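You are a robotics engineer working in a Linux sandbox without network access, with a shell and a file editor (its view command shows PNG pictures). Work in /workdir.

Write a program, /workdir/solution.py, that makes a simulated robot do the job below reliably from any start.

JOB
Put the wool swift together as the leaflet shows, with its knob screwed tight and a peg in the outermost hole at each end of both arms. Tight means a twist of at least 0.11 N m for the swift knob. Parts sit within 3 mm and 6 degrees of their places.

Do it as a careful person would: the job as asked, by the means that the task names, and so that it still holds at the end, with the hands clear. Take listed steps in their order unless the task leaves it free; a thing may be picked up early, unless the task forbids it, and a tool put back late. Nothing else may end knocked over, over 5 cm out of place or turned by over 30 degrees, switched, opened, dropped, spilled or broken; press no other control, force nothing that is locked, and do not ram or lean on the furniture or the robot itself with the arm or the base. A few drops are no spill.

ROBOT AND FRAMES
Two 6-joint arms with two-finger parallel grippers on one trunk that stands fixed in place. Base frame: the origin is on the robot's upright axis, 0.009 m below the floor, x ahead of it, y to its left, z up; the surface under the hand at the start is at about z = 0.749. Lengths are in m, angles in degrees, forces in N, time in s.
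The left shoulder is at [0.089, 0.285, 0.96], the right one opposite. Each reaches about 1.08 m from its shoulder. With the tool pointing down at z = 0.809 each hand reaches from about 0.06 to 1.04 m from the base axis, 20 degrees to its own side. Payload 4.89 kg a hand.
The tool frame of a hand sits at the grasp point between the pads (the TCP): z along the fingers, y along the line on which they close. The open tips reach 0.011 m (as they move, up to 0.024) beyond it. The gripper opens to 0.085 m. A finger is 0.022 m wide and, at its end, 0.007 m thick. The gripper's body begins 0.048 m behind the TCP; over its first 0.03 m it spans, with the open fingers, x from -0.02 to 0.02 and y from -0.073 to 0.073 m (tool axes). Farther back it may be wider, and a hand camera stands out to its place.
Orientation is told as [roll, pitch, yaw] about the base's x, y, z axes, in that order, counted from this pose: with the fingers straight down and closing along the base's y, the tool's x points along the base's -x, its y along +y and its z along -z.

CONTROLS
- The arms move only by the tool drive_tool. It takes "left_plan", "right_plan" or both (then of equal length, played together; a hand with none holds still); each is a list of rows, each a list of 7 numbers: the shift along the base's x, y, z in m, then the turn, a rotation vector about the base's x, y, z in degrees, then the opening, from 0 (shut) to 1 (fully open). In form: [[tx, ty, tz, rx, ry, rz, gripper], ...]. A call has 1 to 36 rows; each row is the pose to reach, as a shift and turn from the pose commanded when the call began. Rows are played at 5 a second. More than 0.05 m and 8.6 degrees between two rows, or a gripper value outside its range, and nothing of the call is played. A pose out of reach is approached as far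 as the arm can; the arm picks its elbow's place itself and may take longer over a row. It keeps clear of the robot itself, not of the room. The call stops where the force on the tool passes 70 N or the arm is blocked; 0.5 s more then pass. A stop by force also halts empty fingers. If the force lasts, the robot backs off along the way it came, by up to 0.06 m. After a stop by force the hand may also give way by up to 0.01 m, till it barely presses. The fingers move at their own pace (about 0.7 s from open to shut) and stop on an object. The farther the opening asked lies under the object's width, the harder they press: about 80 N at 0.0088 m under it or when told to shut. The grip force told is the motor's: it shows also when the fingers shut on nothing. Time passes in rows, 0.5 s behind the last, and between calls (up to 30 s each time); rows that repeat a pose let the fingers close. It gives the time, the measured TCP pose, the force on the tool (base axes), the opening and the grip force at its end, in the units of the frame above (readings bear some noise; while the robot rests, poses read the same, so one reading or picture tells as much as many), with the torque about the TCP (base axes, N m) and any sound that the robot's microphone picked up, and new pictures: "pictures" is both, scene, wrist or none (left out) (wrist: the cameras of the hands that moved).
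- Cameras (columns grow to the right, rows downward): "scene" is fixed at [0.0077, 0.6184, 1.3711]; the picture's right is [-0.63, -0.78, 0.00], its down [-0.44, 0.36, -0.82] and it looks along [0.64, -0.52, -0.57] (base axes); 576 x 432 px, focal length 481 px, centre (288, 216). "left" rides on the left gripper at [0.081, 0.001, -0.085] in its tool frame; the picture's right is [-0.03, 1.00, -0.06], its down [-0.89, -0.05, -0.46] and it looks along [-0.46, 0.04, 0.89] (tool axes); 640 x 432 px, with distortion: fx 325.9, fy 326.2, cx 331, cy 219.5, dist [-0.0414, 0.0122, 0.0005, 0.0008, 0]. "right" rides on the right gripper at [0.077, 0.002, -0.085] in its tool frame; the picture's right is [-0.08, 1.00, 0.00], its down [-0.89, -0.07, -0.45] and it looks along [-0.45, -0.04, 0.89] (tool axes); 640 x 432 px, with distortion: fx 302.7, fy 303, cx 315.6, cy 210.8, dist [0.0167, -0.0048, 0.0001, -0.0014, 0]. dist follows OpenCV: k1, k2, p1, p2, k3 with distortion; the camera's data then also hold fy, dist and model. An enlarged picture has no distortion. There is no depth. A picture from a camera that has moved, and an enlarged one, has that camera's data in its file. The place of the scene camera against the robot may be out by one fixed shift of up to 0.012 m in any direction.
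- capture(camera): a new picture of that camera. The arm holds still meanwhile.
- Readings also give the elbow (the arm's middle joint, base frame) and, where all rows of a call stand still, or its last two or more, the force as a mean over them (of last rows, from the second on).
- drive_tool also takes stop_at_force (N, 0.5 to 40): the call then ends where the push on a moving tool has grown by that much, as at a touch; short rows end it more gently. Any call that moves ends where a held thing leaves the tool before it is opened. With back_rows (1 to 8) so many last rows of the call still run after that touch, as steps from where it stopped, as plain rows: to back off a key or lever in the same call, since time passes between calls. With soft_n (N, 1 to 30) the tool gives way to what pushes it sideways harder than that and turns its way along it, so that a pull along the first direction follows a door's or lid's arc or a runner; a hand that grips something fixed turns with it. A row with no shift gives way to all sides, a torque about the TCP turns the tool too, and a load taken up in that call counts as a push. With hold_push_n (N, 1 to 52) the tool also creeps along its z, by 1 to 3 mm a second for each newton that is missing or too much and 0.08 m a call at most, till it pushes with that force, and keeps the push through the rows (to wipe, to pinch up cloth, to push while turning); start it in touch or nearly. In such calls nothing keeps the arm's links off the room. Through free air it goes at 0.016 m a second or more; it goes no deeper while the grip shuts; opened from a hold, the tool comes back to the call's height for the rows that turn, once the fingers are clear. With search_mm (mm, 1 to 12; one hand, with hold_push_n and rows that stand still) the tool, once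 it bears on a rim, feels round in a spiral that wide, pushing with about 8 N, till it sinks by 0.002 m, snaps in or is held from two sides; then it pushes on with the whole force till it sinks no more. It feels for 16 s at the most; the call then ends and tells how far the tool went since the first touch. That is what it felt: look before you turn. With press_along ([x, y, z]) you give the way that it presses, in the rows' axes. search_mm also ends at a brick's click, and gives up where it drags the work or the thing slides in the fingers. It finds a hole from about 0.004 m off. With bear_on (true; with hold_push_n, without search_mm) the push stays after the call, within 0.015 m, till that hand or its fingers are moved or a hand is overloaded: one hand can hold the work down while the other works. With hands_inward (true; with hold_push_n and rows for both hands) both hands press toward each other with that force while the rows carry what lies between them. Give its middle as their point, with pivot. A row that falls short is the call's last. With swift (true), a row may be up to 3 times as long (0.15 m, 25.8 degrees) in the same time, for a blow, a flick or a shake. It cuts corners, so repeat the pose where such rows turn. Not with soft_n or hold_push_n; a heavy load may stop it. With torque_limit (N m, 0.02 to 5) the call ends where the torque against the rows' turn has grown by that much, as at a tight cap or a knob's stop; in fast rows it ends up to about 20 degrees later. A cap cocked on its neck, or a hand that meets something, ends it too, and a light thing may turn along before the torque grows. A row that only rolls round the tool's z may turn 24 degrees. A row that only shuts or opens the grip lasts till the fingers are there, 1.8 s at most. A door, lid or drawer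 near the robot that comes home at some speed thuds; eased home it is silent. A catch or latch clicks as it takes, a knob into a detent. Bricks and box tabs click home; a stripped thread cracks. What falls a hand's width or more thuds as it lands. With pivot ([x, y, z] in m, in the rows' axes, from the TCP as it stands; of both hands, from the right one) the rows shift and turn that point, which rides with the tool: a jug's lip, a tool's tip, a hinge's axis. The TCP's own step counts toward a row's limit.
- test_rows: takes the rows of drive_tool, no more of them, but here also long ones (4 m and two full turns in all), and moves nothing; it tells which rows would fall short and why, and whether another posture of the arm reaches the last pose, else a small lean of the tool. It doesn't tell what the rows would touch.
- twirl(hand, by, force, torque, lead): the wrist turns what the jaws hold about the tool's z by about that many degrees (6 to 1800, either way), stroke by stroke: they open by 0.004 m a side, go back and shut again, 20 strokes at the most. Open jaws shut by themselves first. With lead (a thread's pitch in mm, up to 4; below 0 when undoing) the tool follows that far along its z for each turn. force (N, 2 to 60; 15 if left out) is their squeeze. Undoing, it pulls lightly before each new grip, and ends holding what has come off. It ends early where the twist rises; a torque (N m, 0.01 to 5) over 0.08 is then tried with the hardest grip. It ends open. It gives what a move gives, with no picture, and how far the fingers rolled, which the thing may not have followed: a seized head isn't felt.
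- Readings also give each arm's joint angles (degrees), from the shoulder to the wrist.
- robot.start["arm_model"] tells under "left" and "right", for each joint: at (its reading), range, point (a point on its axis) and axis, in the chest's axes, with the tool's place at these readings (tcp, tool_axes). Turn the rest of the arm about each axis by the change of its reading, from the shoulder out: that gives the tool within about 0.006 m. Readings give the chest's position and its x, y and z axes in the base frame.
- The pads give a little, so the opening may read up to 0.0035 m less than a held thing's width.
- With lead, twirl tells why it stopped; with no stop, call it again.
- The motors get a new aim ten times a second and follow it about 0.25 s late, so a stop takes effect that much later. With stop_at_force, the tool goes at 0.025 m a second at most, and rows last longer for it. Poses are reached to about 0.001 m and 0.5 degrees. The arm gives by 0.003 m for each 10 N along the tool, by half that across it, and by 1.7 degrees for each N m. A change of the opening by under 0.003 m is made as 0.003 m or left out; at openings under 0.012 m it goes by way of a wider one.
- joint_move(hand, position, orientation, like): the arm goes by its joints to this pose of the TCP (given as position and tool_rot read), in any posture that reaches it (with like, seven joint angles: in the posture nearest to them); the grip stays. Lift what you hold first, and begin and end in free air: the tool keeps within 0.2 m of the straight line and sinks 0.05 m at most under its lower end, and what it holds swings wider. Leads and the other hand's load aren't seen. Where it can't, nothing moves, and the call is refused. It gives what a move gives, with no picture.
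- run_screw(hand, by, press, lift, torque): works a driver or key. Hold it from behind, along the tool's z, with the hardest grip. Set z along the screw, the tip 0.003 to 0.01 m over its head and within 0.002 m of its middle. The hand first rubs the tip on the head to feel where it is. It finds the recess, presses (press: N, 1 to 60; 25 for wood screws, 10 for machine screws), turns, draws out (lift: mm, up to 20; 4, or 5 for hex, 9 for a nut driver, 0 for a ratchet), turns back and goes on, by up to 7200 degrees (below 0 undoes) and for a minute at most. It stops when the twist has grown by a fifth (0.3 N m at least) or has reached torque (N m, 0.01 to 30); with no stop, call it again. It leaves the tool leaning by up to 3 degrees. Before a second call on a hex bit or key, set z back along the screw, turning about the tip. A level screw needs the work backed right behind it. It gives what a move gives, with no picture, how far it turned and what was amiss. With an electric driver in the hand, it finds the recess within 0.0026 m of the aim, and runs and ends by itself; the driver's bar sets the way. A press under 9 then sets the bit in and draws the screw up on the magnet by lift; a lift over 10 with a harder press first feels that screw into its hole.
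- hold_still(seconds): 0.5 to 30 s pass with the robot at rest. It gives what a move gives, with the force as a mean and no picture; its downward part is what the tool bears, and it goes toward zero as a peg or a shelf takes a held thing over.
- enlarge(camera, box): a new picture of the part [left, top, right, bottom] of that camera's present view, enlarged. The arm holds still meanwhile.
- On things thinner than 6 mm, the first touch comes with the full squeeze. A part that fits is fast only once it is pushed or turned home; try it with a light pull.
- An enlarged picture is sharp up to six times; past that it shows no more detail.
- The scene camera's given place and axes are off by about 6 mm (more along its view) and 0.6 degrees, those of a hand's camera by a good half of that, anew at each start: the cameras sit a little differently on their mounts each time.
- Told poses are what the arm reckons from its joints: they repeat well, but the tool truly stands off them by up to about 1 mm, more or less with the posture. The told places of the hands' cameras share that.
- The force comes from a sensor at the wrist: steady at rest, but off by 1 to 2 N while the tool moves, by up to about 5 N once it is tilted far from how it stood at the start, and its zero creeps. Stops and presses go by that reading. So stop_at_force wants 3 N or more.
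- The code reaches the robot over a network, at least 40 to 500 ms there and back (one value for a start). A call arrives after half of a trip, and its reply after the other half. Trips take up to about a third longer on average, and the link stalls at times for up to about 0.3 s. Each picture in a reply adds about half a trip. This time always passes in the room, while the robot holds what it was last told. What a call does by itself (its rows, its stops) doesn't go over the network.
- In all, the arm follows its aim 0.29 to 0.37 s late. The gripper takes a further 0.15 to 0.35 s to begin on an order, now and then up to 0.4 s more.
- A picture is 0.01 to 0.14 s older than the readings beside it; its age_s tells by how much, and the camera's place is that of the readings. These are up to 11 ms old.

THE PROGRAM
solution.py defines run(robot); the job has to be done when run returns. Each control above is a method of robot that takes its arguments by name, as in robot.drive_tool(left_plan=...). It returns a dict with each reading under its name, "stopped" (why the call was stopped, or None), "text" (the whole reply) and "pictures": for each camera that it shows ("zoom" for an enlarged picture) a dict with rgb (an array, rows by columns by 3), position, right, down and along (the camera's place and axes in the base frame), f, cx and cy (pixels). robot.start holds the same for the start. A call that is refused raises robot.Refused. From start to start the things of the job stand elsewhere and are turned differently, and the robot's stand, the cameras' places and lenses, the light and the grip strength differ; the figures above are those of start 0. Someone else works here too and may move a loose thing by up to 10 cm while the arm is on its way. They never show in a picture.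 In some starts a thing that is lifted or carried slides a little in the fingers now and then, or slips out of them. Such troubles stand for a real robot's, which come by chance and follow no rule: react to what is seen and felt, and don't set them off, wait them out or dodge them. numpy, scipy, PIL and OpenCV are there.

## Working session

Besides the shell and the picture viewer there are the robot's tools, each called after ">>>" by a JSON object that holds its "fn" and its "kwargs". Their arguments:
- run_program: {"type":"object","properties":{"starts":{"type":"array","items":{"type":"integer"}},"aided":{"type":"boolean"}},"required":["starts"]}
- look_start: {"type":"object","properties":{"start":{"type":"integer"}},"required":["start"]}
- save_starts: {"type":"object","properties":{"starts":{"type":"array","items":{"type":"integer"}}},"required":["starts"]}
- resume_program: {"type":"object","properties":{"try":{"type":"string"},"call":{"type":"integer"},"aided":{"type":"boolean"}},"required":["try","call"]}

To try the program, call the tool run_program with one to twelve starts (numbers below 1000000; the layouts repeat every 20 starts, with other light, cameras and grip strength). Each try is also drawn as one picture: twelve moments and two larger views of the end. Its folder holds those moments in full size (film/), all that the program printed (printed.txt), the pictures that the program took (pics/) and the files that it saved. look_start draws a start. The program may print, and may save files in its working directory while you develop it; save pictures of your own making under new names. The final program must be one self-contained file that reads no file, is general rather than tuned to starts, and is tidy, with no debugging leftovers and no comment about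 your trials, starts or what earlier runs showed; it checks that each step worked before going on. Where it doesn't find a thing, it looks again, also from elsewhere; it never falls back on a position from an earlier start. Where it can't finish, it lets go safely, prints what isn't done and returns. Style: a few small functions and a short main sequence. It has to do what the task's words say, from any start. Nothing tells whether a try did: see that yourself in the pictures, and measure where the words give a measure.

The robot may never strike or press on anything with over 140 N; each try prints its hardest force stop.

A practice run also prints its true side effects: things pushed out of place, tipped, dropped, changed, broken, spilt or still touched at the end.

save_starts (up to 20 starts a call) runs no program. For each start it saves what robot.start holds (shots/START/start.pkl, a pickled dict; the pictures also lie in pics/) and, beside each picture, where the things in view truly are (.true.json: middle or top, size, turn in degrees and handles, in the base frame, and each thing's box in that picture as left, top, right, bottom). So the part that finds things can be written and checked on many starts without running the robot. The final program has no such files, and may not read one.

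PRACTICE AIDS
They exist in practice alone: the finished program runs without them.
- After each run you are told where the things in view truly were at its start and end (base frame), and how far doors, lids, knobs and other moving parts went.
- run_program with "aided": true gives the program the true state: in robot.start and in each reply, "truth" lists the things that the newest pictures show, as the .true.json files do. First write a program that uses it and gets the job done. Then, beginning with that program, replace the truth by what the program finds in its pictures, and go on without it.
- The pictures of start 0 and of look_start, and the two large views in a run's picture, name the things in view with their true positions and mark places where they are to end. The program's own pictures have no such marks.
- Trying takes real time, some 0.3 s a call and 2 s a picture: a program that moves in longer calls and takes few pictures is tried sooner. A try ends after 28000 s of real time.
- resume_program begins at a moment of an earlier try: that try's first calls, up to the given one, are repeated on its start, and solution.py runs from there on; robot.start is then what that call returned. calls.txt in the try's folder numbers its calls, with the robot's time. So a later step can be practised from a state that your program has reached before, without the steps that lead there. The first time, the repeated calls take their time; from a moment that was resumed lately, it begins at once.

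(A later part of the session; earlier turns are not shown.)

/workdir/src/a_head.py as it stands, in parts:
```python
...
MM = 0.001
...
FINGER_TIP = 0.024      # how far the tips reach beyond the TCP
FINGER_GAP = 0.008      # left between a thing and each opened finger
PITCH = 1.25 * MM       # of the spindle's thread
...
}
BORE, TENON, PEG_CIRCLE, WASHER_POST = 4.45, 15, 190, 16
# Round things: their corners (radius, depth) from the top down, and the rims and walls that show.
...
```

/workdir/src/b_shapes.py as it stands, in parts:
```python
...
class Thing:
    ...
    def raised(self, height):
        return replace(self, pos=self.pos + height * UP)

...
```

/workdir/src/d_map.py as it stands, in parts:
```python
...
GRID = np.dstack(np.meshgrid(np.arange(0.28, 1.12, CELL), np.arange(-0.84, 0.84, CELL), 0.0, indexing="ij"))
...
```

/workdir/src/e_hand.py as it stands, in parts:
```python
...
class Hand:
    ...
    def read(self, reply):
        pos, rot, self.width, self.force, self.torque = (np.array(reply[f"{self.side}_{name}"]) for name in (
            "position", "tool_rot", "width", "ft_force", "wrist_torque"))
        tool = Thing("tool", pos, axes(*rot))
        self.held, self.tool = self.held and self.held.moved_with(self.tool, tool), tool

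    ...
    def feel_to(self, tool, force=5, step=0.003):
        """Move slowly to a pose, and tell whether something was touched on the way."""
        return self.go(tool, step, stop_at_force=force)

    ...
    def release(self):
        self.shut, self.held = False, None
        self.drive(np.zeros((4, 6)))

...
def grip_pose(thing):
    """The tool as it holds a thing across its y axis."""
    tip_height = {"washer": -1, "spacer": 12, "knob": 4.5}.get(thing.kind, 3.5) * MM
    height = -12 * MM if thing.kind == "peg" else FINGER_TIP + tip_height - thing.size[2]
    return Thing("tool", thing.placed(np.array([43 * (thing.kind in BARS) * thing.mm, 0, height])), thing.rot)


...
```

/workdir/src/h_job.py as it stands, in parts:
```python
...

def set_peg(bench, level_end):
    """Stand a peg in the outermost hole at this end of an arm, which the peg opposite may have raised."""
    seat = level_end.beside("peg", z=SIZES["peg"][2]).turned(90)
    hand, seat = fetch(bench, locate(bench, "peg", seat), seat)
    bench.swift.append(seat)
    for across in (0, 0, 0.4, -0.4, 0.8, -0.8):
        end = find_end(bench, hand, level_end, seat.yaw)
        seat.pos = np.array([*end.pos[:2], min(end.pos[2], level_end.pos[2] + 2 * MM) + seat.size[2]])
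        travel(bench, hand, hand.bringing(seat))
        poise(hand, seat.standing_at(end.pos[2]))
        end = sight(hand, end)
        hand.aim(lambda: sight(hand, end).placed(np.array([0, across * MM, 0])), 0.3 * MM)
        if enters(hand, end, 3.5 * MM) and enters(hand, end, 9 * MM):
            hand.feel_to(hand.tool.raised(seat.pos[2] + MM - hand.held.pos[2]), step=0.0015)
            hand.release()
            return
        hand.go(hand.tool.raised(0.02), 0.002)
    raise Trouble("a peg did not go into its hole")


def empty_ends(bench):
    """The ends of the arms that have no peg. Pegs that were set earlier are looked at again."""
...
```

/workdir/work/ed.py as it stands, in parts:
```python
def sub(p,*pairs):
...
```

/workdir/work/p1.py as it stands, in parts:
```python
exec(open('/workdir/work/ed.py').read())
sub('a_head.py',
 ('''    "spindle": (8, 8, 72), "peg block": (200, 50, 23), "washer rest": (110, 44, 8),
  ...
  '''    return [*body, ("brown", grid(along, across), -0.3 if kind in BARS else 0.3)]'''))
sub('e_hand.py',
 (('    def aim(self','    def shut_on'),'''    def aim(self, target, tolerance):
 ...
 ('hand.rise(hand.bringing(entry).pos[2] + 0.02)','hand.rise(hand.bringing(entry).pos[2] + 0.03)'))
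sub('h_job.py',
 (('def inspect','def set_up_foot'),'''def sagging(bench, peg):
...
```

>>> {"fn": "resume_program", "kwargs": {"try": "041_start107", "call": 468, "aided": true}}

```text
start 107: the program ran to its end; ended at 1673 s after 360 calls; force stops 0; side effects: sw peg1 on the floor; sw peg2 on the floor; picture: runs/046_start107/film.png
truly, at the start (base frame, m): 
truly, at the end (base frame, m): swift spindle foot middle [0.67, -0.124, 0.789], turned 130.0 degrees; swift cross foot middle [0.67, -0.125, 0.752], turned -140.0 degrees; swift spacer middle [0.67, -0.124, 0.78], turned -5.0 degrees; swift arm middle [0.671, -0.124, 0.81], turned -162.0 degrees; swift arm middle [0.671, -0.124, 0.81], turned -72.0 degrees; swift washer middle [0.67, -0.124, 0.82], turned 44.0 degrees; swift peg middle [0.778, 0.045, 0.75], turned -148.0 degrees; swift peg middle [0.932, -0.33, 0.806], turned 50.0 degrees; swift knob middle [0.67, -0.124, 0.836], turned 137.0 degrees; swift peg block middle [0.882, -0.273, 0.754], turned -49.0 degrees; wool swift leaflet middle [1.142, 0.006, 0.866], turned -91.0 degrees
[(174.0, 0), (-96.0, 180)]
[(174.0, 0), (-96.0, 180)]
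108 sound thud, thud, thud, thud
[(-162.0, 0), (-72.0, 180)]
Trouble: an arm's end was not seen where it should be.
Trouble: an arm's end was not seen where it should be.
Trouble: an arm's end was not seen where it should be.
Trouble: an arm's end was not seen where it should be.
Trouble: an arm's end was not seen where it should be.
Trouble: an arm's end was not seen where it should be.
Trouble: an arm's end was not seen where it should be.
Trouble: an arm's end was not seen where it should be.
Not done:
- set all four pegs
calls 358 real 583 s cpu 36
```

```bash
cd /workdir && n=$(grep -n "SOUND" runs/046_start107/log.txt | head -1 | cut -d: -f1); sed -n "$((n-42)),$((n-8))p" runs/046_start107/log.txt | cut -c1-130; echo; grep "TRUTH swift \(arm\|washer\)" runs/040_start5024/log.txt | tail -12;  echo; grep "TRUTH swift \(arm\|washer\)" runs/040_start5001/log.txt | tail -4
```

```text
      TRUTH swift peg [0.646, -0.319, 0.884] -176.0 0 [0.829, 0.94]
  97 1152.6 r n=4 [ 0.6463 -0.3195  0.9272] [0.2, -0.1, -3.0] w16.5 F [ 0.3 -0.4  0.8] Tz 0.02  
  FIT 74 peg n=1 q=1.00 [ 0.6464 -0.3199  0.9398] d [0. 0. 0.] r [0. 0. 0.] yaw -3.0 s 1.005
  FIT 75 arm end n=1 q=0.84 [ 0.6464 -0.3197  0.8177] d [-0.2  0.3 -0. ] r [-0.  0.  0.] yaw -95.6 s 1.005
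  99 1154.8 r n=4 [ 0.6456 -0.3188  0.9276] [0.2, -0.1, -3.0] w16.5 F [ 0.  -0.5  0.3] Tz 0.03  
      TRUTH swift peg [0.646, -0.319, 0.885] -175.0 0 [0.829, 0.94]
  FIT 76 peg n=1 q=1.00 [ 0.6457 -0.3196  0.9402] d [ 0.  -0.3 -0. ] r [0. 0. 0.] yaw -3.0 s 1.005
  FIT 77 arm end n=1 q=0.82 [ 0.6461 -0.3197  0.8177] d [-0.1 -0.  -0. ] r [ 0. -0.  0.] yaw -95.6 s 1.005
      TRUTH swift peg [0.646, -0.319, 0.884] -175.0 0 [0.829, 0.94]
 101 1156.4 r n=1 [ 0.6457 -0.319   0.9274] [0.2, -0.1, -3.0] w16.5 F [-0.1 -0.7  0.3] Tz 0.03  
      TRUTH swift peg [0.646, -0.319, 0.87] -175.0 0 [0.814, 0.925]
 102 1159.7 r n=12 [ 0.6457 -0.3191  0.9124] [0.2, -0.1, -3.0] w16.5 F [-0.2 -0.4  1. ] Tz 0.05 {'stop_at_force': 5} 
  FIT 78 arm end n=1 q=0.67 [ 0.6461 -0.3198  0.8177] d [-0.1  0.  -0. ] r [0. 0. 0.] yaw -95.6 s 1.005
  FIT 79 arm end n=1 q=0.66 [ 0.6462 -0.3198  0.8176] d [-0.1  0.1  3.4] r [0. 0. 0.] yaw -95.6 s 1.005
      TRUTH swift peg [0.646, -0.319, 0.863] -175.0 0 [0.808, 0.918]
 104 1162.0 r n=5 [ 0.6457 -0.319   0.9061] [0.2, -0.1, -3.0] w16.5 F [-0.4 -0.4  1.1] Tz 0.04 {'stop_at_force': 5} 
  FIT 80 arm end n=1 q=0.45 [ 0.6462 -0.3197  0.818 ] d [-0.2  0.1  0.3] r [0. 0. 0.] yaw -95.6 s 1.005
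  FIT 81 arm end n=1 q=0.45 [ 0.6463 -0.3197  0.8176] d [-0.2  0.2  8.9] r [0. 0. 0.] yaw -95.6 s 1.005
      TRUTH swift peg [0.646, -0.319, 0.859] -175.0 0 [0.804, 0.914]
 106 1164.4 r n=5 [ 0.6458 -0.3188  0.9024] [0.2, -0.1, -3.0] w16.5 F [-0.5 -0.8  1. ] Tz 0.03 {'stop_at_force': 5} 
      TRUTH swift spindle foot [0.67, -0.124, 0.789] 131.0 0 [0.742, 0.836]
      TRUTH swift cross foot [0.67, -0.124, 0.752] -139.0 180 [0.742, 0.763]
      TRUTH swift spacer [0.67, -0.124, 0.78] -4.0 0 [0.762, 0.797]
      TRUTH swift arm [0.67, -0.124, 0.81] -162.0 1 [0.799, 0.822]
      TRUTH swift arm [0.67, -0.124, 0.811] -72.0 177 [0.79, 0.831]
      TRUTH swift washer [0.67, -0.124, 0.821] 45.0 3 [0.817, 0.825]
      TRUTH swift washer [0.67, -0.124, 0.8] -3.0 1 [0.797, 0.802]
      TRUTH swift peg [0.85, -0.068, 0.861] -147.0 6 [0.805, 0.918]
      TRUTH swift peg [0.484, -0.184, 0.856] -98.0 4 [0.8, 0.911]
      TRUTH swift peg [0.727, -0.311, 0.848] 153.0 6 [0.792, 0.904]
      TRUTH swift knob [0.67, -0.124, 0.836] 137.0 0 [0.824, 0.847]
 107 1166.5 r n=4 [ 0.6457 -0.3189  0.9024] [0.7, -0.3, -3.0] w32.1 F [-0.3 -0.4  1.1] Tz 0.04  
      TRUTH swift spindle foot [0.67, -0.124, 0.789] 130.0 0 [0.742, 0.836]
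      TRUTH swift cross foot [0.67, -0.125, 0.752] -140.0 180 [0.742, 0.763]
      TRUTH swift spacer [0.67, -0.124, 0.78] -5.0 0 [0.763, 0.797]

      TRUTH swift arm [0.548, 0.0, 0.803] 96.0 180 [0.794, 0.811]
      TRUTH swift washer [0.547, 0.001, 0.813] 69.0 0 [0.811, 0.816]
      TRUTH swift arm [0.549, 0.0, 0.803] -175.0 0 [0.795, 0.811]
      TRUTH swift arm [0.549, 0.0, 0.803] 95.0 180 [0.794, 0.811]
      TRUTH swift washer [0.548, 0.001, 0.813] 69.0 0 [0.811, 0.816]
      TRUTH swift washer [0.548, 0.001, 0.792] -41.0 0 [0.79, 0.795]
      TRUTH swift arm [0.548, 0.0, 0.803] 95.0 180 [0.794, 0.811]
      TRUTH swift washer [0.548, 0.0, 0.792] -41.0 0 [0.79, 0.795]
      TRUTH swift arm [0.548, 0.0, 0.803] 95.0 177 [0.785, 0.822]
      TRUTH swift washer [0.548, 0.0, 0.814] 69.0 3 [0.811, 0.818]
      TRUTH swift washer [0.548, 0.0, 0.813] 69.0 0 [0.811, 0.816]
      TRUTH swift arm [0.549, 0.0, 0.803] -175.0 0 [0.794, 0.812]

      TRUTH swift arm [0.604, -0.232, 0.817] 86.0 180 [0.808, 0.827]
      TRUTH swift washer [0.604, -0.233, 0.828] -157.0 180 [0.826, 0.831]
      TRUTH swift arm [0.604, -0.232, 0.817] 176.0 0 [0.808, 0.827]
      TRUTH swift arm [0.604, -0.232, 0.817] 86.0 180 [0.808, 0.826]
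```

```bash
cd /workdir && python - <<'E'
exec(open('work/ed.py').read())
sub('e_hand.py',('height = -12 * MM if thing.kind == "peg" else','height = -PAD_TOP - PEG_HEAD * thing.mm if thing.kind == "peg" else'))
sub('a_head.py',('FINGER_GAP = ','PAD_TOP = 0.014         # and how far the pads reach back from it\nFINGER_GAP = '),
 ('BORE, TENON, PEG_CIRCLE, WASHER_POST = 4.45, 15, 190, 16','BORE, TENON, PEG_HEAD, PEG_CIRCLE, WASHER_POST = 4.45, 15, 16, 190, 16'))
sub('h_job.py',('def set_peg(','''def ease_down(hand, seat):
    """Seat the held peg. It hangs by its head in the loosened fingers, so that an arm that tips under it does so slowly."""
    hand.feel_to(hand.tool.raised(seat.pos[2] + 3 * MM - hand.held.pos[2]), step=0.0015)
    wide, hand.opening = hand.opening, 15 * seat.mm
    hand.release()
    hand.feel_to(hand.tool.raised(-0.012), step=0.0006)
    hand.opening = wide
    hand.release()


def set_peg('''),
('''            hand.feel_to(hand.tool.raised(seat.pos[2] + MM - hand.held.pos[2]), step=0.0015)
            hand.release()
            return
''','''            ease_down(hand, seat)
            return
'''))
E
cat > work/body1.py <<'E'
def survey(bench, aside): bench.clutter, bench.room = np.zeros((0, 3)), np.full(GRID.shape[:2], 0.3)
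def tell(hand):
    T = hand.reply.get("truth") or []
    a = next((t for t in T if t["name"] == "swift arm" and t["tilt"] > 90), None); p = next((t for t in T if t["name"] == "swift peg" and t["centre"][0] < 0.8), None)
    return "%s/%s p%s z%s tool%.4f w%.1f F%.1f" % (a and a["yaw"], a and 180 - a["tilt"], p and p["tilt"], p and p["centre"][2], hand.tool.pos[2], hand.width * 1000, hand.force[2])
def ease_down(hand, seat):
    hand.feel_to(hand.tool.raised(seat.pos[2] + 3 * MM - hand.held.pos[2]), step=0.0015); print(tell(hand))
    wide, hand.opening = hand.opening, 15 * seat.mm
    hand.release()
    for i in range(8):
        out = [tell(hand)]
        hand.feel_to(hand.tool.raised(-0.006), step=0.0006); out.append(tell(hand))
        hand.feel_to(hand.tool.raised(-0.006), step=0.0006); out.append(tell(hand))
        hand.opening = wide; hand.release(); hand.release(); out.append(tell(hand))
        print(*out, sep=" | ")
        for hand.opening in (0.025, 0.0215, 0.0185, 15 * seat.mm): hand.release()
        hand.feel_to(hand.tool.raised(0.012), step=0.0006)
def assemble(bench):
    set_peg(bench, empty_ends(bench)[0]); raise SystemError
E
python work/resume.py 041_start107 468 work/body1.py
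```

```text
1441 solution.py
[150, 188, 215, 244, 273, 313, 345, 375, 468, 501, 577, 616, 656, 699, 757, 869]
```

>>> {"fn": "resume_program", "kwargs": {"try": "041_start107", "call": 468, "aided": true}}

```text
start 107: the program ran to its end; ended at 1221 s after 109 calls; force stops 0; side effects: none; picture: runs/047_start107/film.png
truly, at the start (base frame, m): 
truly, at the end (base frame, m): swift spindle foot middle [0.663, -0.125, 0.789], turned 129.0 degrees; swift cross foot middle [0.663, -0.125, 0.752], turned -141.0 degrees; swift spacer middle [0.663, -0.125, 0.78], turned -5.0 degrees; swift arm middle [0.664, -0.125, 0.81], turned 146.0 degrees; swift arm middle [0.664, -0.125, 0.81], turned -125.0 degrees; swift washer middle [0.664, -0.125, 0.82], turned 15.0 degrees; swift peg middle [0.574, -0.296, 0.75], turned 130.0 degrees; swift peg middle [0.864, -0.256, 0.805], turned 151.0 degrees; swift peg middle [0.896, -0.295, 0.805], turned 162.0 degrees; swift peg middle [0.928, -0.334, 0.805], turned 60.0 degrees; swift knob middle [0.663, -0.125, 0.836], turned 135.0 degrees; swift peg block middle [0.88, -0.275, 0.754], turned -51.0 degrees
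-96.0/0 p0 z0.86 tool0.8862 w14.9 F1.2
-96.0/3 p0 z0.849 tool0.8862 w15.9 F1.1 | -95.0/5 p1 z0.844 tool0.8803 w15.9 F2.1 | -95.0/6 p2 z0.841 tool0.8748 w15.9 F3.1 | -118.0/1 p5 z0.861 tool0.8737 w31.6 F0.8
-125.0/0 p89 z0.75 tool0.8855 w14.9 F0.2 | -125.0/0 p89 z0.75 tool0.8801 w14.9 F0.7 | -125.0/0 p89 z0.75 tool0.8740 w14.9 F0.7 | -125.0/0 p89 z0.75 tool0.8741 w31.6 F0.7
-125.0/0 p89 z0.75 tool0.8857 w14.9 F0.1 | -125.0/0 p89 z0.75 tool0.8800 w14.9 F0.6 | -125.0/0 p89 z0.75 tool0.8745 w14.9 F0.6 | -125.0/0 p89 z0.75 tool0.8746 w31.6 F0.7
-125.0/0 p89 z0.75 tool0.8853 w14.9 F0.0 | -125.0/0 p89 z0.75 tool0.8801 w14.9 F0.5 | -125.0/0 p89 z0.75 tool0.8738 w14.9 F0.6 | -125.0/0 p89 z0.75 tool0.8739 w31.6 F0.7
-125.0/0 p89 z0.75 tool0.8861 w14.9 F0.2 | -125.0/0 p89 z0.75 tool0.8797 w14.9 F0.7 | -125.0/0 p89 z0.75 tool0.8742 w14.9 F0.8 | -125.0/0 p89 z0.75 tool0.8743 w31.6 F0.9
-125.0/0 p89 z0.75 tool0.8852 w14.9 F0.2 | -125.0/0 p89 z0.75 tool0.8801 w14.9 F0.5 | -125.0/0 p89 z0.75 tool0.8739 w14.9 F0.8 | -125.0/0 p89 z0.75 tool0.8739 w31.6 F0.7
-125.0/0 p89 z0.75 tool0.8856 w14.9 F0.2 | -125.0/0 p89 z0.75 tool0.8804 w14.9 F0.2 | -125.0/0 p89 z0.75 tool0.8743 w14.9 F0.7 | -125.0/0 p89 z0.75 tool0.8743 w31.6 F0.6
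-125.0/0 p89 z0.75 tool0.8856 w14.9 F0.4 | -125.0/0 p89 z0.75 tool0.8802 w14.9 F0.6 | -125.0/0 p89 z0.75 tool0.8742 w14.9 F0.5 | -125.0/0 p89 z0.75 tool0.8743 w31.6 F0.6
CRASH SystemError() [('run', 1360), ('assemble', 1475)]
calls 107 real 178 s cpu 5
```

```bash
cd /workdir && wc -l src/* && cat src/a_head.py src/b_shapes.py src/c_fit.py
```

```text
   89 src/a_head.py
  141 src/b_shapes.py
  134 src/c_fit.py
  128 src/d_map.py
  193 src/e_hand.py
  222 src/f_bench.py
  178 src/g_handling.py
   92 src/g_zfallen.py
  194 src/h_job.py
   70 src/z_debug.py
 1441 total
"""Put the wool swift together: feet, spacer, washer, arms, washer, knob and four pegs.

The hand cameras map the table. Each part is measured by fitting its outline to close-ups, where
it lies and again in the fingers, and is then lowered under a force guard. Units: m, degrees, N.
"""
from contextlib import suppress
from dataclasses import dataclass, replace
from functools import partial
from itertools import product

import cv2
import numpy as np
from scipy import ndimage
from scipy.optimize import least_squares
from scipy.spatial import cKDTree
from scipy.spatial.transform import Rotation

MM = 0.001
UP = np.array([0.0, 0.0, 1.0])
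FULL_OPENING = 0.085
FINGER_TIP = 0.024      # how far the tips reach beyond the TCP
PAD_TOP = 0.014         # and how far the pads reach back from it
FINGER_GAP = 0.008      # left between a thing and each opened finger
PITCH = 1.25 * MM       # of the spindle's thread
LEAN = 35               # how far a hand on the table can lean to its camera's side
TIGHT = 0.25            # N m, well over the twist asked for

# The kit's proportions in mm; the cameras measure its actual scale. Length, width and height:
SIZES = {
    "spindle foot": (260, 44, 20), "cross foot": (260, 44, 20), "spindle": (8, 8, 72),
    "lower arm": (420, 32, 16), "upper arm": (420, 32, 16), "arm end": (40, 32, 16),
    "peg block": (200, 50, 23), "block end": (50, 50, 23), "washer rest": (110, 44, 8),
    "spacer": (40, 40, 34), "fallen spacer": (40, 34, 40), "washer": (32, 32, 5), "fallen washer": (32, 6, 25),
    "knob": (31, 31, 22), "fallen knob": (32, 24, 25), "peg": (16, 16, 95), "fallen peg": (110, 13, 15),
}
BORE, TENON, PEG_HEAD, PEG_CIRCLE, WASHER_POST = 4.45, 15, 16, 190, 16
# Round things: their corners (radius, depth) from the top down, and the rims and walls that show.
PROFILES = {
    "spindle": ([(2.9, 0), (4, 1.2), (4, 10)], [0, 1], [1]),
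    "spacer": ([(20, 0.9), (20, 33.5)], [0, 1], [0]),
    "washer": ([(16, 0.5), (16, 4.6)], [0, 1], []),
    "knob": ([(13.1, 0), (17, 3.2), (17, 16.2), (11, 18), (11, 22), (4, 22.01)], [0, 1, 2, 4, 5], []),
    "peg": ([(4, 0), (8.5, 5.1), (8.5, 11.4), (6.5, 16), (6.5, 85.5), (7.4, 88.8), (7.4, 95), (4, 95.01), (4, 109)],
            [0, 1, 6, 8], [1, 3, 5]),
}
# The angles from upright at which round parts may come to rest after a fall.
TILTS = {"washer": (0, 25, 50, 90), "spacer": (0, 90), "knob": (0, 90, 180), "peg": (75, 90, 105)}
FEET, ARMS = ("spindle foot", "cross foot"), ("lower arm", "upper arm")
BARS = FEET + ARMS
STACK = (*FEET, "spacer", "washer", *ARMS, "washer", "knob")


class Trouble(Exception):
    """A step did not work as it should."""


class Slip(Trouble):
    """A part has left the fingers."""


def wrap(angle, period=360):
    return (angle + period / 2) % period - period / 2


def spin(vector):
    return Rotation.from_rotvec(vector, degrees=True).as_matrix()


def axes(roll, pitch, yaw):
    return Rotation.from_euler("xyz", [roll, pitch, yaw], degrees=True).as_matrix()


def heading(yaw):
    return spin(yaw * UP)[:, 0]


def bearing(vector):
    return np.degrees(np.arctan2(vector[1], vector[0]))


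def span(vectors):
    """Level length."""
    return np.hypot(vectors[..., 0], vectors[..., 1])


def box_points(low, high, pitch=6 * MM):
    sides = [np.linspace(a, b, int(np.ceil((b - a) / pitch)) + 1) for a, b in zip(low, high)]
    return np.stack(np.meshgrid(*sides), -1).reshape(-1, 3)


# ---------------------------------------------------------------- shapes

@dataclass(eq=False)
class Thing:
    """A thing with the middle of its top face, its axes and its scale."""
    kind: str
    pos: np.ndarray
    rot: np.ndarray
    scale: float = 1.0

    @property
    def mm(self):
        return self.scale * MM

    @property
    def size(self):
        return np.array(SIZES[self.kind]) * self.mm

    @property
    def yaw(self):
        return bearing(self.rot[:, 0])

    @property
    def tilt(self):
        return np.degrees(np.arctan2(span(self.rot[:, 2]), self.rot[2, 2]))

    @property
    def middle(self):
        return (self.pos + self.base) / 2

    @property
    def base(self):
        """The middle of its lower end."""
        return self.placed(-(self.size[2] + TENON * self.mm * (self.kind == "peg")) * UP)

    def placed(self, points):
        return self.pos + points @ self.rot.T

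    def local(self, points):
        return (points - self.pos) @ self.rot

    def turned(self, angle):
        return replace(self, rot=spin(angle * UP) @ self.rot)

    def raised(self, height):
        return replace(self, pos=self.pos + height * UP)

    def standing_at(self, z):
        return self.raised(z - self.base[2])

    def upright(self):
        return replace(self, rot=spin(self.yaw * UP))

    def pitched(self):
        """A round thing, turned about its own axis till its y axis is level."""
        return replace(self, rot=axes(0, -self.tilt, bearing(-self.rot[:, 2])))

    def beside(self, kind, x=0, z=0):
        """Another thing of the kit, so many mm along and above this one."""
        return replace(self, kind=kind, pos=self.placed(np.array([x, 0, z]) * self.mm))

    def moved_with(self, before, after):
        """The thing as it rides along with another one."""
        return replace(self, pos=after.placed(before.local(self.pos)), rot=after.rot @ before.rot.T @ self.rot)

    def changed(self, by):
        """The thing shifted (mm) and turned (degrees) in its own axes and scaled (%) by seven numbers."""
        return Thing(self.kind, self.placed(by[:3] * MM), self.rot @ spin(by[3:6]), self.scale + by[6] / 100)

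    def distance(self, points):
        """How far the points are from the thing, seen from above."""
        offsets = abs(self.upright().local(points))
        if self.kind in PROFILES:
            return span(offsets) - self.size[0] / 2
        return span(np.maximum(offsets - self.size / 2, 0))

    def bulk(self):
        """Points that fill the thing."""
        points = box_points(self.size * (-0.5, -0.5, -1), self.size * (0.5, 0.5, 0))
        return self.placed(points[span(points) < self.size[0] / 2 + 3 * MM])


def line(a, b, count):
    """An edge as short strokes, each a pair of points."""
    steps = (np.arange(count)[:, None, None] + np.array([[0.5], [0.51]])) / count
    return np.array(a) + steps * np.subtract(b, a)


def ring(radius, z, count=48, lobes=0.0):
    angle = (np.arange(count)[:, None] + np.array([0, 0.01])) * 2 * np.pi / count
    radius = radius * (1 - lobes * np.sin(4 * angle) ** 2)
    return np.stack([radius * np.cos(angle), radius * np.sin(angle), np.full_like(angle, z)], -1)


def round_shape(kind, eye):
    """The edges of a round thing as seen from the eye, and a test for being inside it."""
    corners, rims, walls = PROFILES[kind]
    radii, depths = np.transpose(corners)
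    lobes = 0.095 * (kind == "knob")
    edges = [ring(radii[rim], -depths[rim], lobes=lobes * (radii[rim] == radii.max())) for rim in rims]
    if kind in ("spacer", "washer"):
        edges.append(ring(BORE + (1.15 if kind == "washer" else 0.85), 0, 24))
    for wall, side in product(walls, (-1, 1)):
        graze = np.degrees(np.arccos(min(1, radii[wall] / span(eye))))
        flank = radii[wall] * heading(bearing(eye) + side * graze)
        count = int(4 * np.sqrt(depths[wall + 1] - depths[wall]))
        edges.append(line(flank - depths[wall] * UP, flank - depths[wall + 1] * UP, count))
    return np.concatenate(edges), lambda p: span(p) < np.interp(-p[..., 2], depths, radii * (1 - lobes), 0, 0)


def bar_shape(kind, _eye):
    """The edges of the notched middle of a bar, and a test for being inside it."""
    _, width, height = SIZES[kind]
    half, end = width / 2, 90
    notched, plain = (0, -height) if kind in ("spindle foot", "lower arm") else (-height, 0)
    edges = [] if kind == "spindle foot" else [ring(BORE, max(plain, -height / 2), 40)]
    for y in (-half, half):
        edges += [line((-end, y, plain), (end, y, plain), 48),
                  line((-end, y, notched), (-half, y, notched), 20),
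                  line((half, y, notched), (end, y, notched), 20),
                  line((-half, y, -height / 2), (half, y, -height / 2), 12),
                  line((y, -half, notched), (y, half, notched), 16)]

    def inside(p):
        notch = (abs(p[..., 0]) < half) & (abs(p[..., 2] - notched) < height / 2)
        return (abs(p[..., 1]) < half) & (abs(p[..., 2] + height / 2) < height / 2) & ~notch
    return np.concatenate(edges), inside


def end_shape(kind, _eye):
    """The edges round the outermost hole of an arm or of the peg block."""
    end, half, _ = np.divide(SIZES[kind], 2)
    edges = [ring(BORE, 0), line((end, -half, 0), (end, half, 0), 16)]
    edges += [line((-end, y, 0), (end, y, 0), 16) for y in (-half, half)]
    return np.concatenate(edges), lambda p: p[..., 2] < 0


SHAPES = {**dict.fromkeys(PROFILES, round_shape), **dict.fromkeys(BARS, bar_shape),
          "arm end": end_shape, "block end": end_shape}

# ---------------------------------------------------------------- measuring in close-ups

class View:
    """A picture without distortion; mount is the camera's error, shared by all of its pictures."""

    def __init__(self, picture, mount):
        self.picture, self.mount = picture, mount
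        self.focal = np.array([picture["f"], picture.get("fy", picture["f"])])
        self.centre = np.array([picture["cx"], picture["cy"]])
        self.rgb = picture["rgb"]
        if "dist" in picture:
            lens = np.vstack([np.column_stack([np.diag(self.focal), self.centre]), UP])
            self.rgb = cv2.undistort(self.rgb, lens, np.array(picture["dist"], float))
        self.smooth = cv2.GaussianBlur(self.rgb.astype(np.float32), (0, 0), 1.0)

    def pose(self):
        told = np.column_stack([self.picture[name] for name in ("right", "down", "along")])
        return self.picture["position"] + told @ self.mount[:3] * MM, told @ spin(self.mount[3:])

    @property
    def eye(self):
        return self.pose()[0]

    def project(self, points):
        eye, rot = self.pose()
        seen = (points - eye) @ rot
        return self.centre + self.focal * seen[..., :2] / np.maximum(seen[..., 2:], MM)

    def shows(self, pixels, margin=4):
        return np.all((pixels > margin) & (pixels < np.array(self.rgb.shape[1::-1]) - margin), -1)

    def pixels_per_mm(self, point):
        return self.focal[0] * MM / np.linalg.norm(point - self.eye)

    def edge_field(self):
        """Thin edges, as vectors at twice the angle of their normals, so that polarity drops out."""
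        gx, gy = (cv2.Sobel(self.smooth, -1, *order) / 8 for order in ((1, 0), (0, 1)))
        field = np.dstack([(gx * gx - gy * gy).sum(2), 2 * (gx * gy).sum(2)])
        field = cv2.GaussianBlur(field, (0, 0), 1.0)
        strength = np.sqrt(np.linalg.norm(field, axis=2))
        floor = 5 * np.median(strength) + 1
        return field / (cv2.dilate(strength, np.ones((7, 7))) ** 2 + floor ** 2)[..., None], floor


def sample(image, pixels):
    flat = pixels.reshape(len(pixels), -1, 2).astype(np.float32)
    values = cv2.remap(image, flat, None, cv2.INTER_LINEAR, borderMode=cv2.BORDER_REPLICATE)
    return values.reshape(*pixels.shape[:-1], -1)


def outline(thing, view):
    """Pixels and normals of the thing's visible edges, and how the pixels follow its seven numbers."""
    eye = thing.local(view.eye) / thing.mm
    strokes, inside = SHAPES[thing.kind](thing.kind, eye)
    rays = strokes[:, 0] + np.geomspace(0.002, 0.5, 20)[:, None, None] * (eye - strokes[:, 0])
    drawn, *nudged = (view.project(other.placed(strokes * other.mm))
                      for other in (thing, *map(thing.changed, 0.01 * np.eye(7))))
    keep = ~inside(rays).any(0) & view.shows(drawn[:, 0])
    along = (drawn[:, 1] - drawn[:, 0])[keep]
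    normals = along[:, ::-1] * (1, -1) / (np.linalg.norm(along, axis=1, keepdims=True) + 1e-12)
    return drawn[keep, 0], normals, np.stack(nudged - drawn, -1)[keep, 0] * 100


def search(thing, views, fields, spread):
    """Rough fit: a shrinking swarm of guesses, scored on less and less blurred edges."""
    random = np.random.default_rng(0)
    outlines = [outline(thing, view) for view in views]
    best = np.zeros((1, 7))
    for share in (1, 0.3, 0.15, 0.08, 0.04):
        guesses = best[random.integers(len(best), size=4000)] + random.normal(size=(4000, 7)) * spread * share
        guesses[:len(best)] = best
        score = -0.004 * ((guesses / np.maximum(spread, 1e-6)) ** 2).sum(1)
        for view, field, (pixels, normals, slopes) in zip(views, fields, outlines):
            if len(pixels):
                blur = max(2.0, 0.15 * share * max(spread[:3].max(), 4) * view.pixels_per_mm(thing.pos))
                doubled = np.column_stack([normals[:, 0] ** 2 - normals[:, 1] ** 2, 2 * normals.prod(1)])
                shifted = pixels + np.tensordot(guesses, slopes, (1, 2))
                found = sample(cv2.GaussianBlur(field, (0, 0), blur), shifted)
                score += (found * doubled).sum(2).mean(1) * blur / 1.5 / len(views)
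        best = guesses[np.argsort(-score)[:int(10 + 60 * share)]]
    return best[0]


def nearest_edges(view, pixels, normals, reach, floor):
    """How far along each normal the nearest clear edge lies, in pixels, and how clear it is."""
    steps = np.arange(-int(reach) - 2, int(reach) + 3)
    along = np.arange(-3, 4, 1.5)[:, None] * (normals[:, ::-1] * (1, -1))[:, None, None]
    strips = sample(view.smooth, pixels[:, None, None] + steps[:, None, None] * normals[:, None, None] + along)
    slope = np.linalg.norm(np.gradient(strips.mean(2), axis=1), axis=2)
    before, here, after = slope[:, :-2], slope[:, 1:-1], slope[:, 2:]
    clear = (here >= before) * (here > after) * here ** 2 / (here ** 2 + floor ** 2)
    best = np.argmax(clear * here ** 0.3 * np.exp(-(steps[1:-1] / reach) ** 2), 1)
    before, here, after, clear = (a[np.arange(len(best)), best] for a in (before, here, after, clear))
    return steps[1:-1][best] + np.clip((after - before) / (4 * here - 2 * before - 2 * after + 1e-6), -1, 1), clear


def fit(thing, views, shift=(0, 0, 0), turn=(0, 0, 0), scale=0):
    """Fit the thing's outline to the views, given how far off it may be (mm, degrees, %).

    Returns the fitted thing and the share of its outline that lies on edges in the worst view.
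    """
    spread = np.array([*shift, *turn, scale], float)
    fields, floors = zip(*(view.edge_field() for view in views))
    change = search(thing, views, fields, spread)
    thing, change = thing.changed(change), change / np.maximum(spread, 1e-9)
    for reach_mm in (1.2, 0.9, 0.7, 0.5, 0.5):
        matrix, vector, support = np.eye(7), -change, []
        for view, floor in zip(views, floors):
            pixels, normals, slopes = outline(thing, view)
            if len(pixels) < 20:
                return thing, 0.0
            reach = max(2.5, reach_mm * view.pixels_per_mm(thing.pos))
            gaps, clear = nearest_edges(view, pixels, normals, reach, floor / 2)
            weights = clear / (1 + (2.5 * gaps / reach) ** 2) ** 2
            rows = np.einsum("nk,nkp->np", normals, slopes) * spread
            matrix = matrix + rows.T * weights @ rows / reach ** 2
            vector = vector + rows.T * weights @ gaps / reach ** 2
            support.append(np.mean((clear > 0.4) & (abs(gaps) < 0.6 * reach)))
        step = np.linalg.solve(matrix, vector)
        thing, change = thing.changed(step * spread), change + step
    return thing, min(support)


def best_fit(views, guesses, **spread):
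    return max((fit(guess, views, **spread) for guess in guesses), key=lambda found: found[1])


def measure(views, *guesses, least=0.3, **spread):
    """The thing fitted to the views, which have to show it."""
    thing, support = best_fit(views, guesses, **spread)
    if support < least:
        raise Trouble(f"the {thing.kind} was not seen where it should be")
    return thing
```

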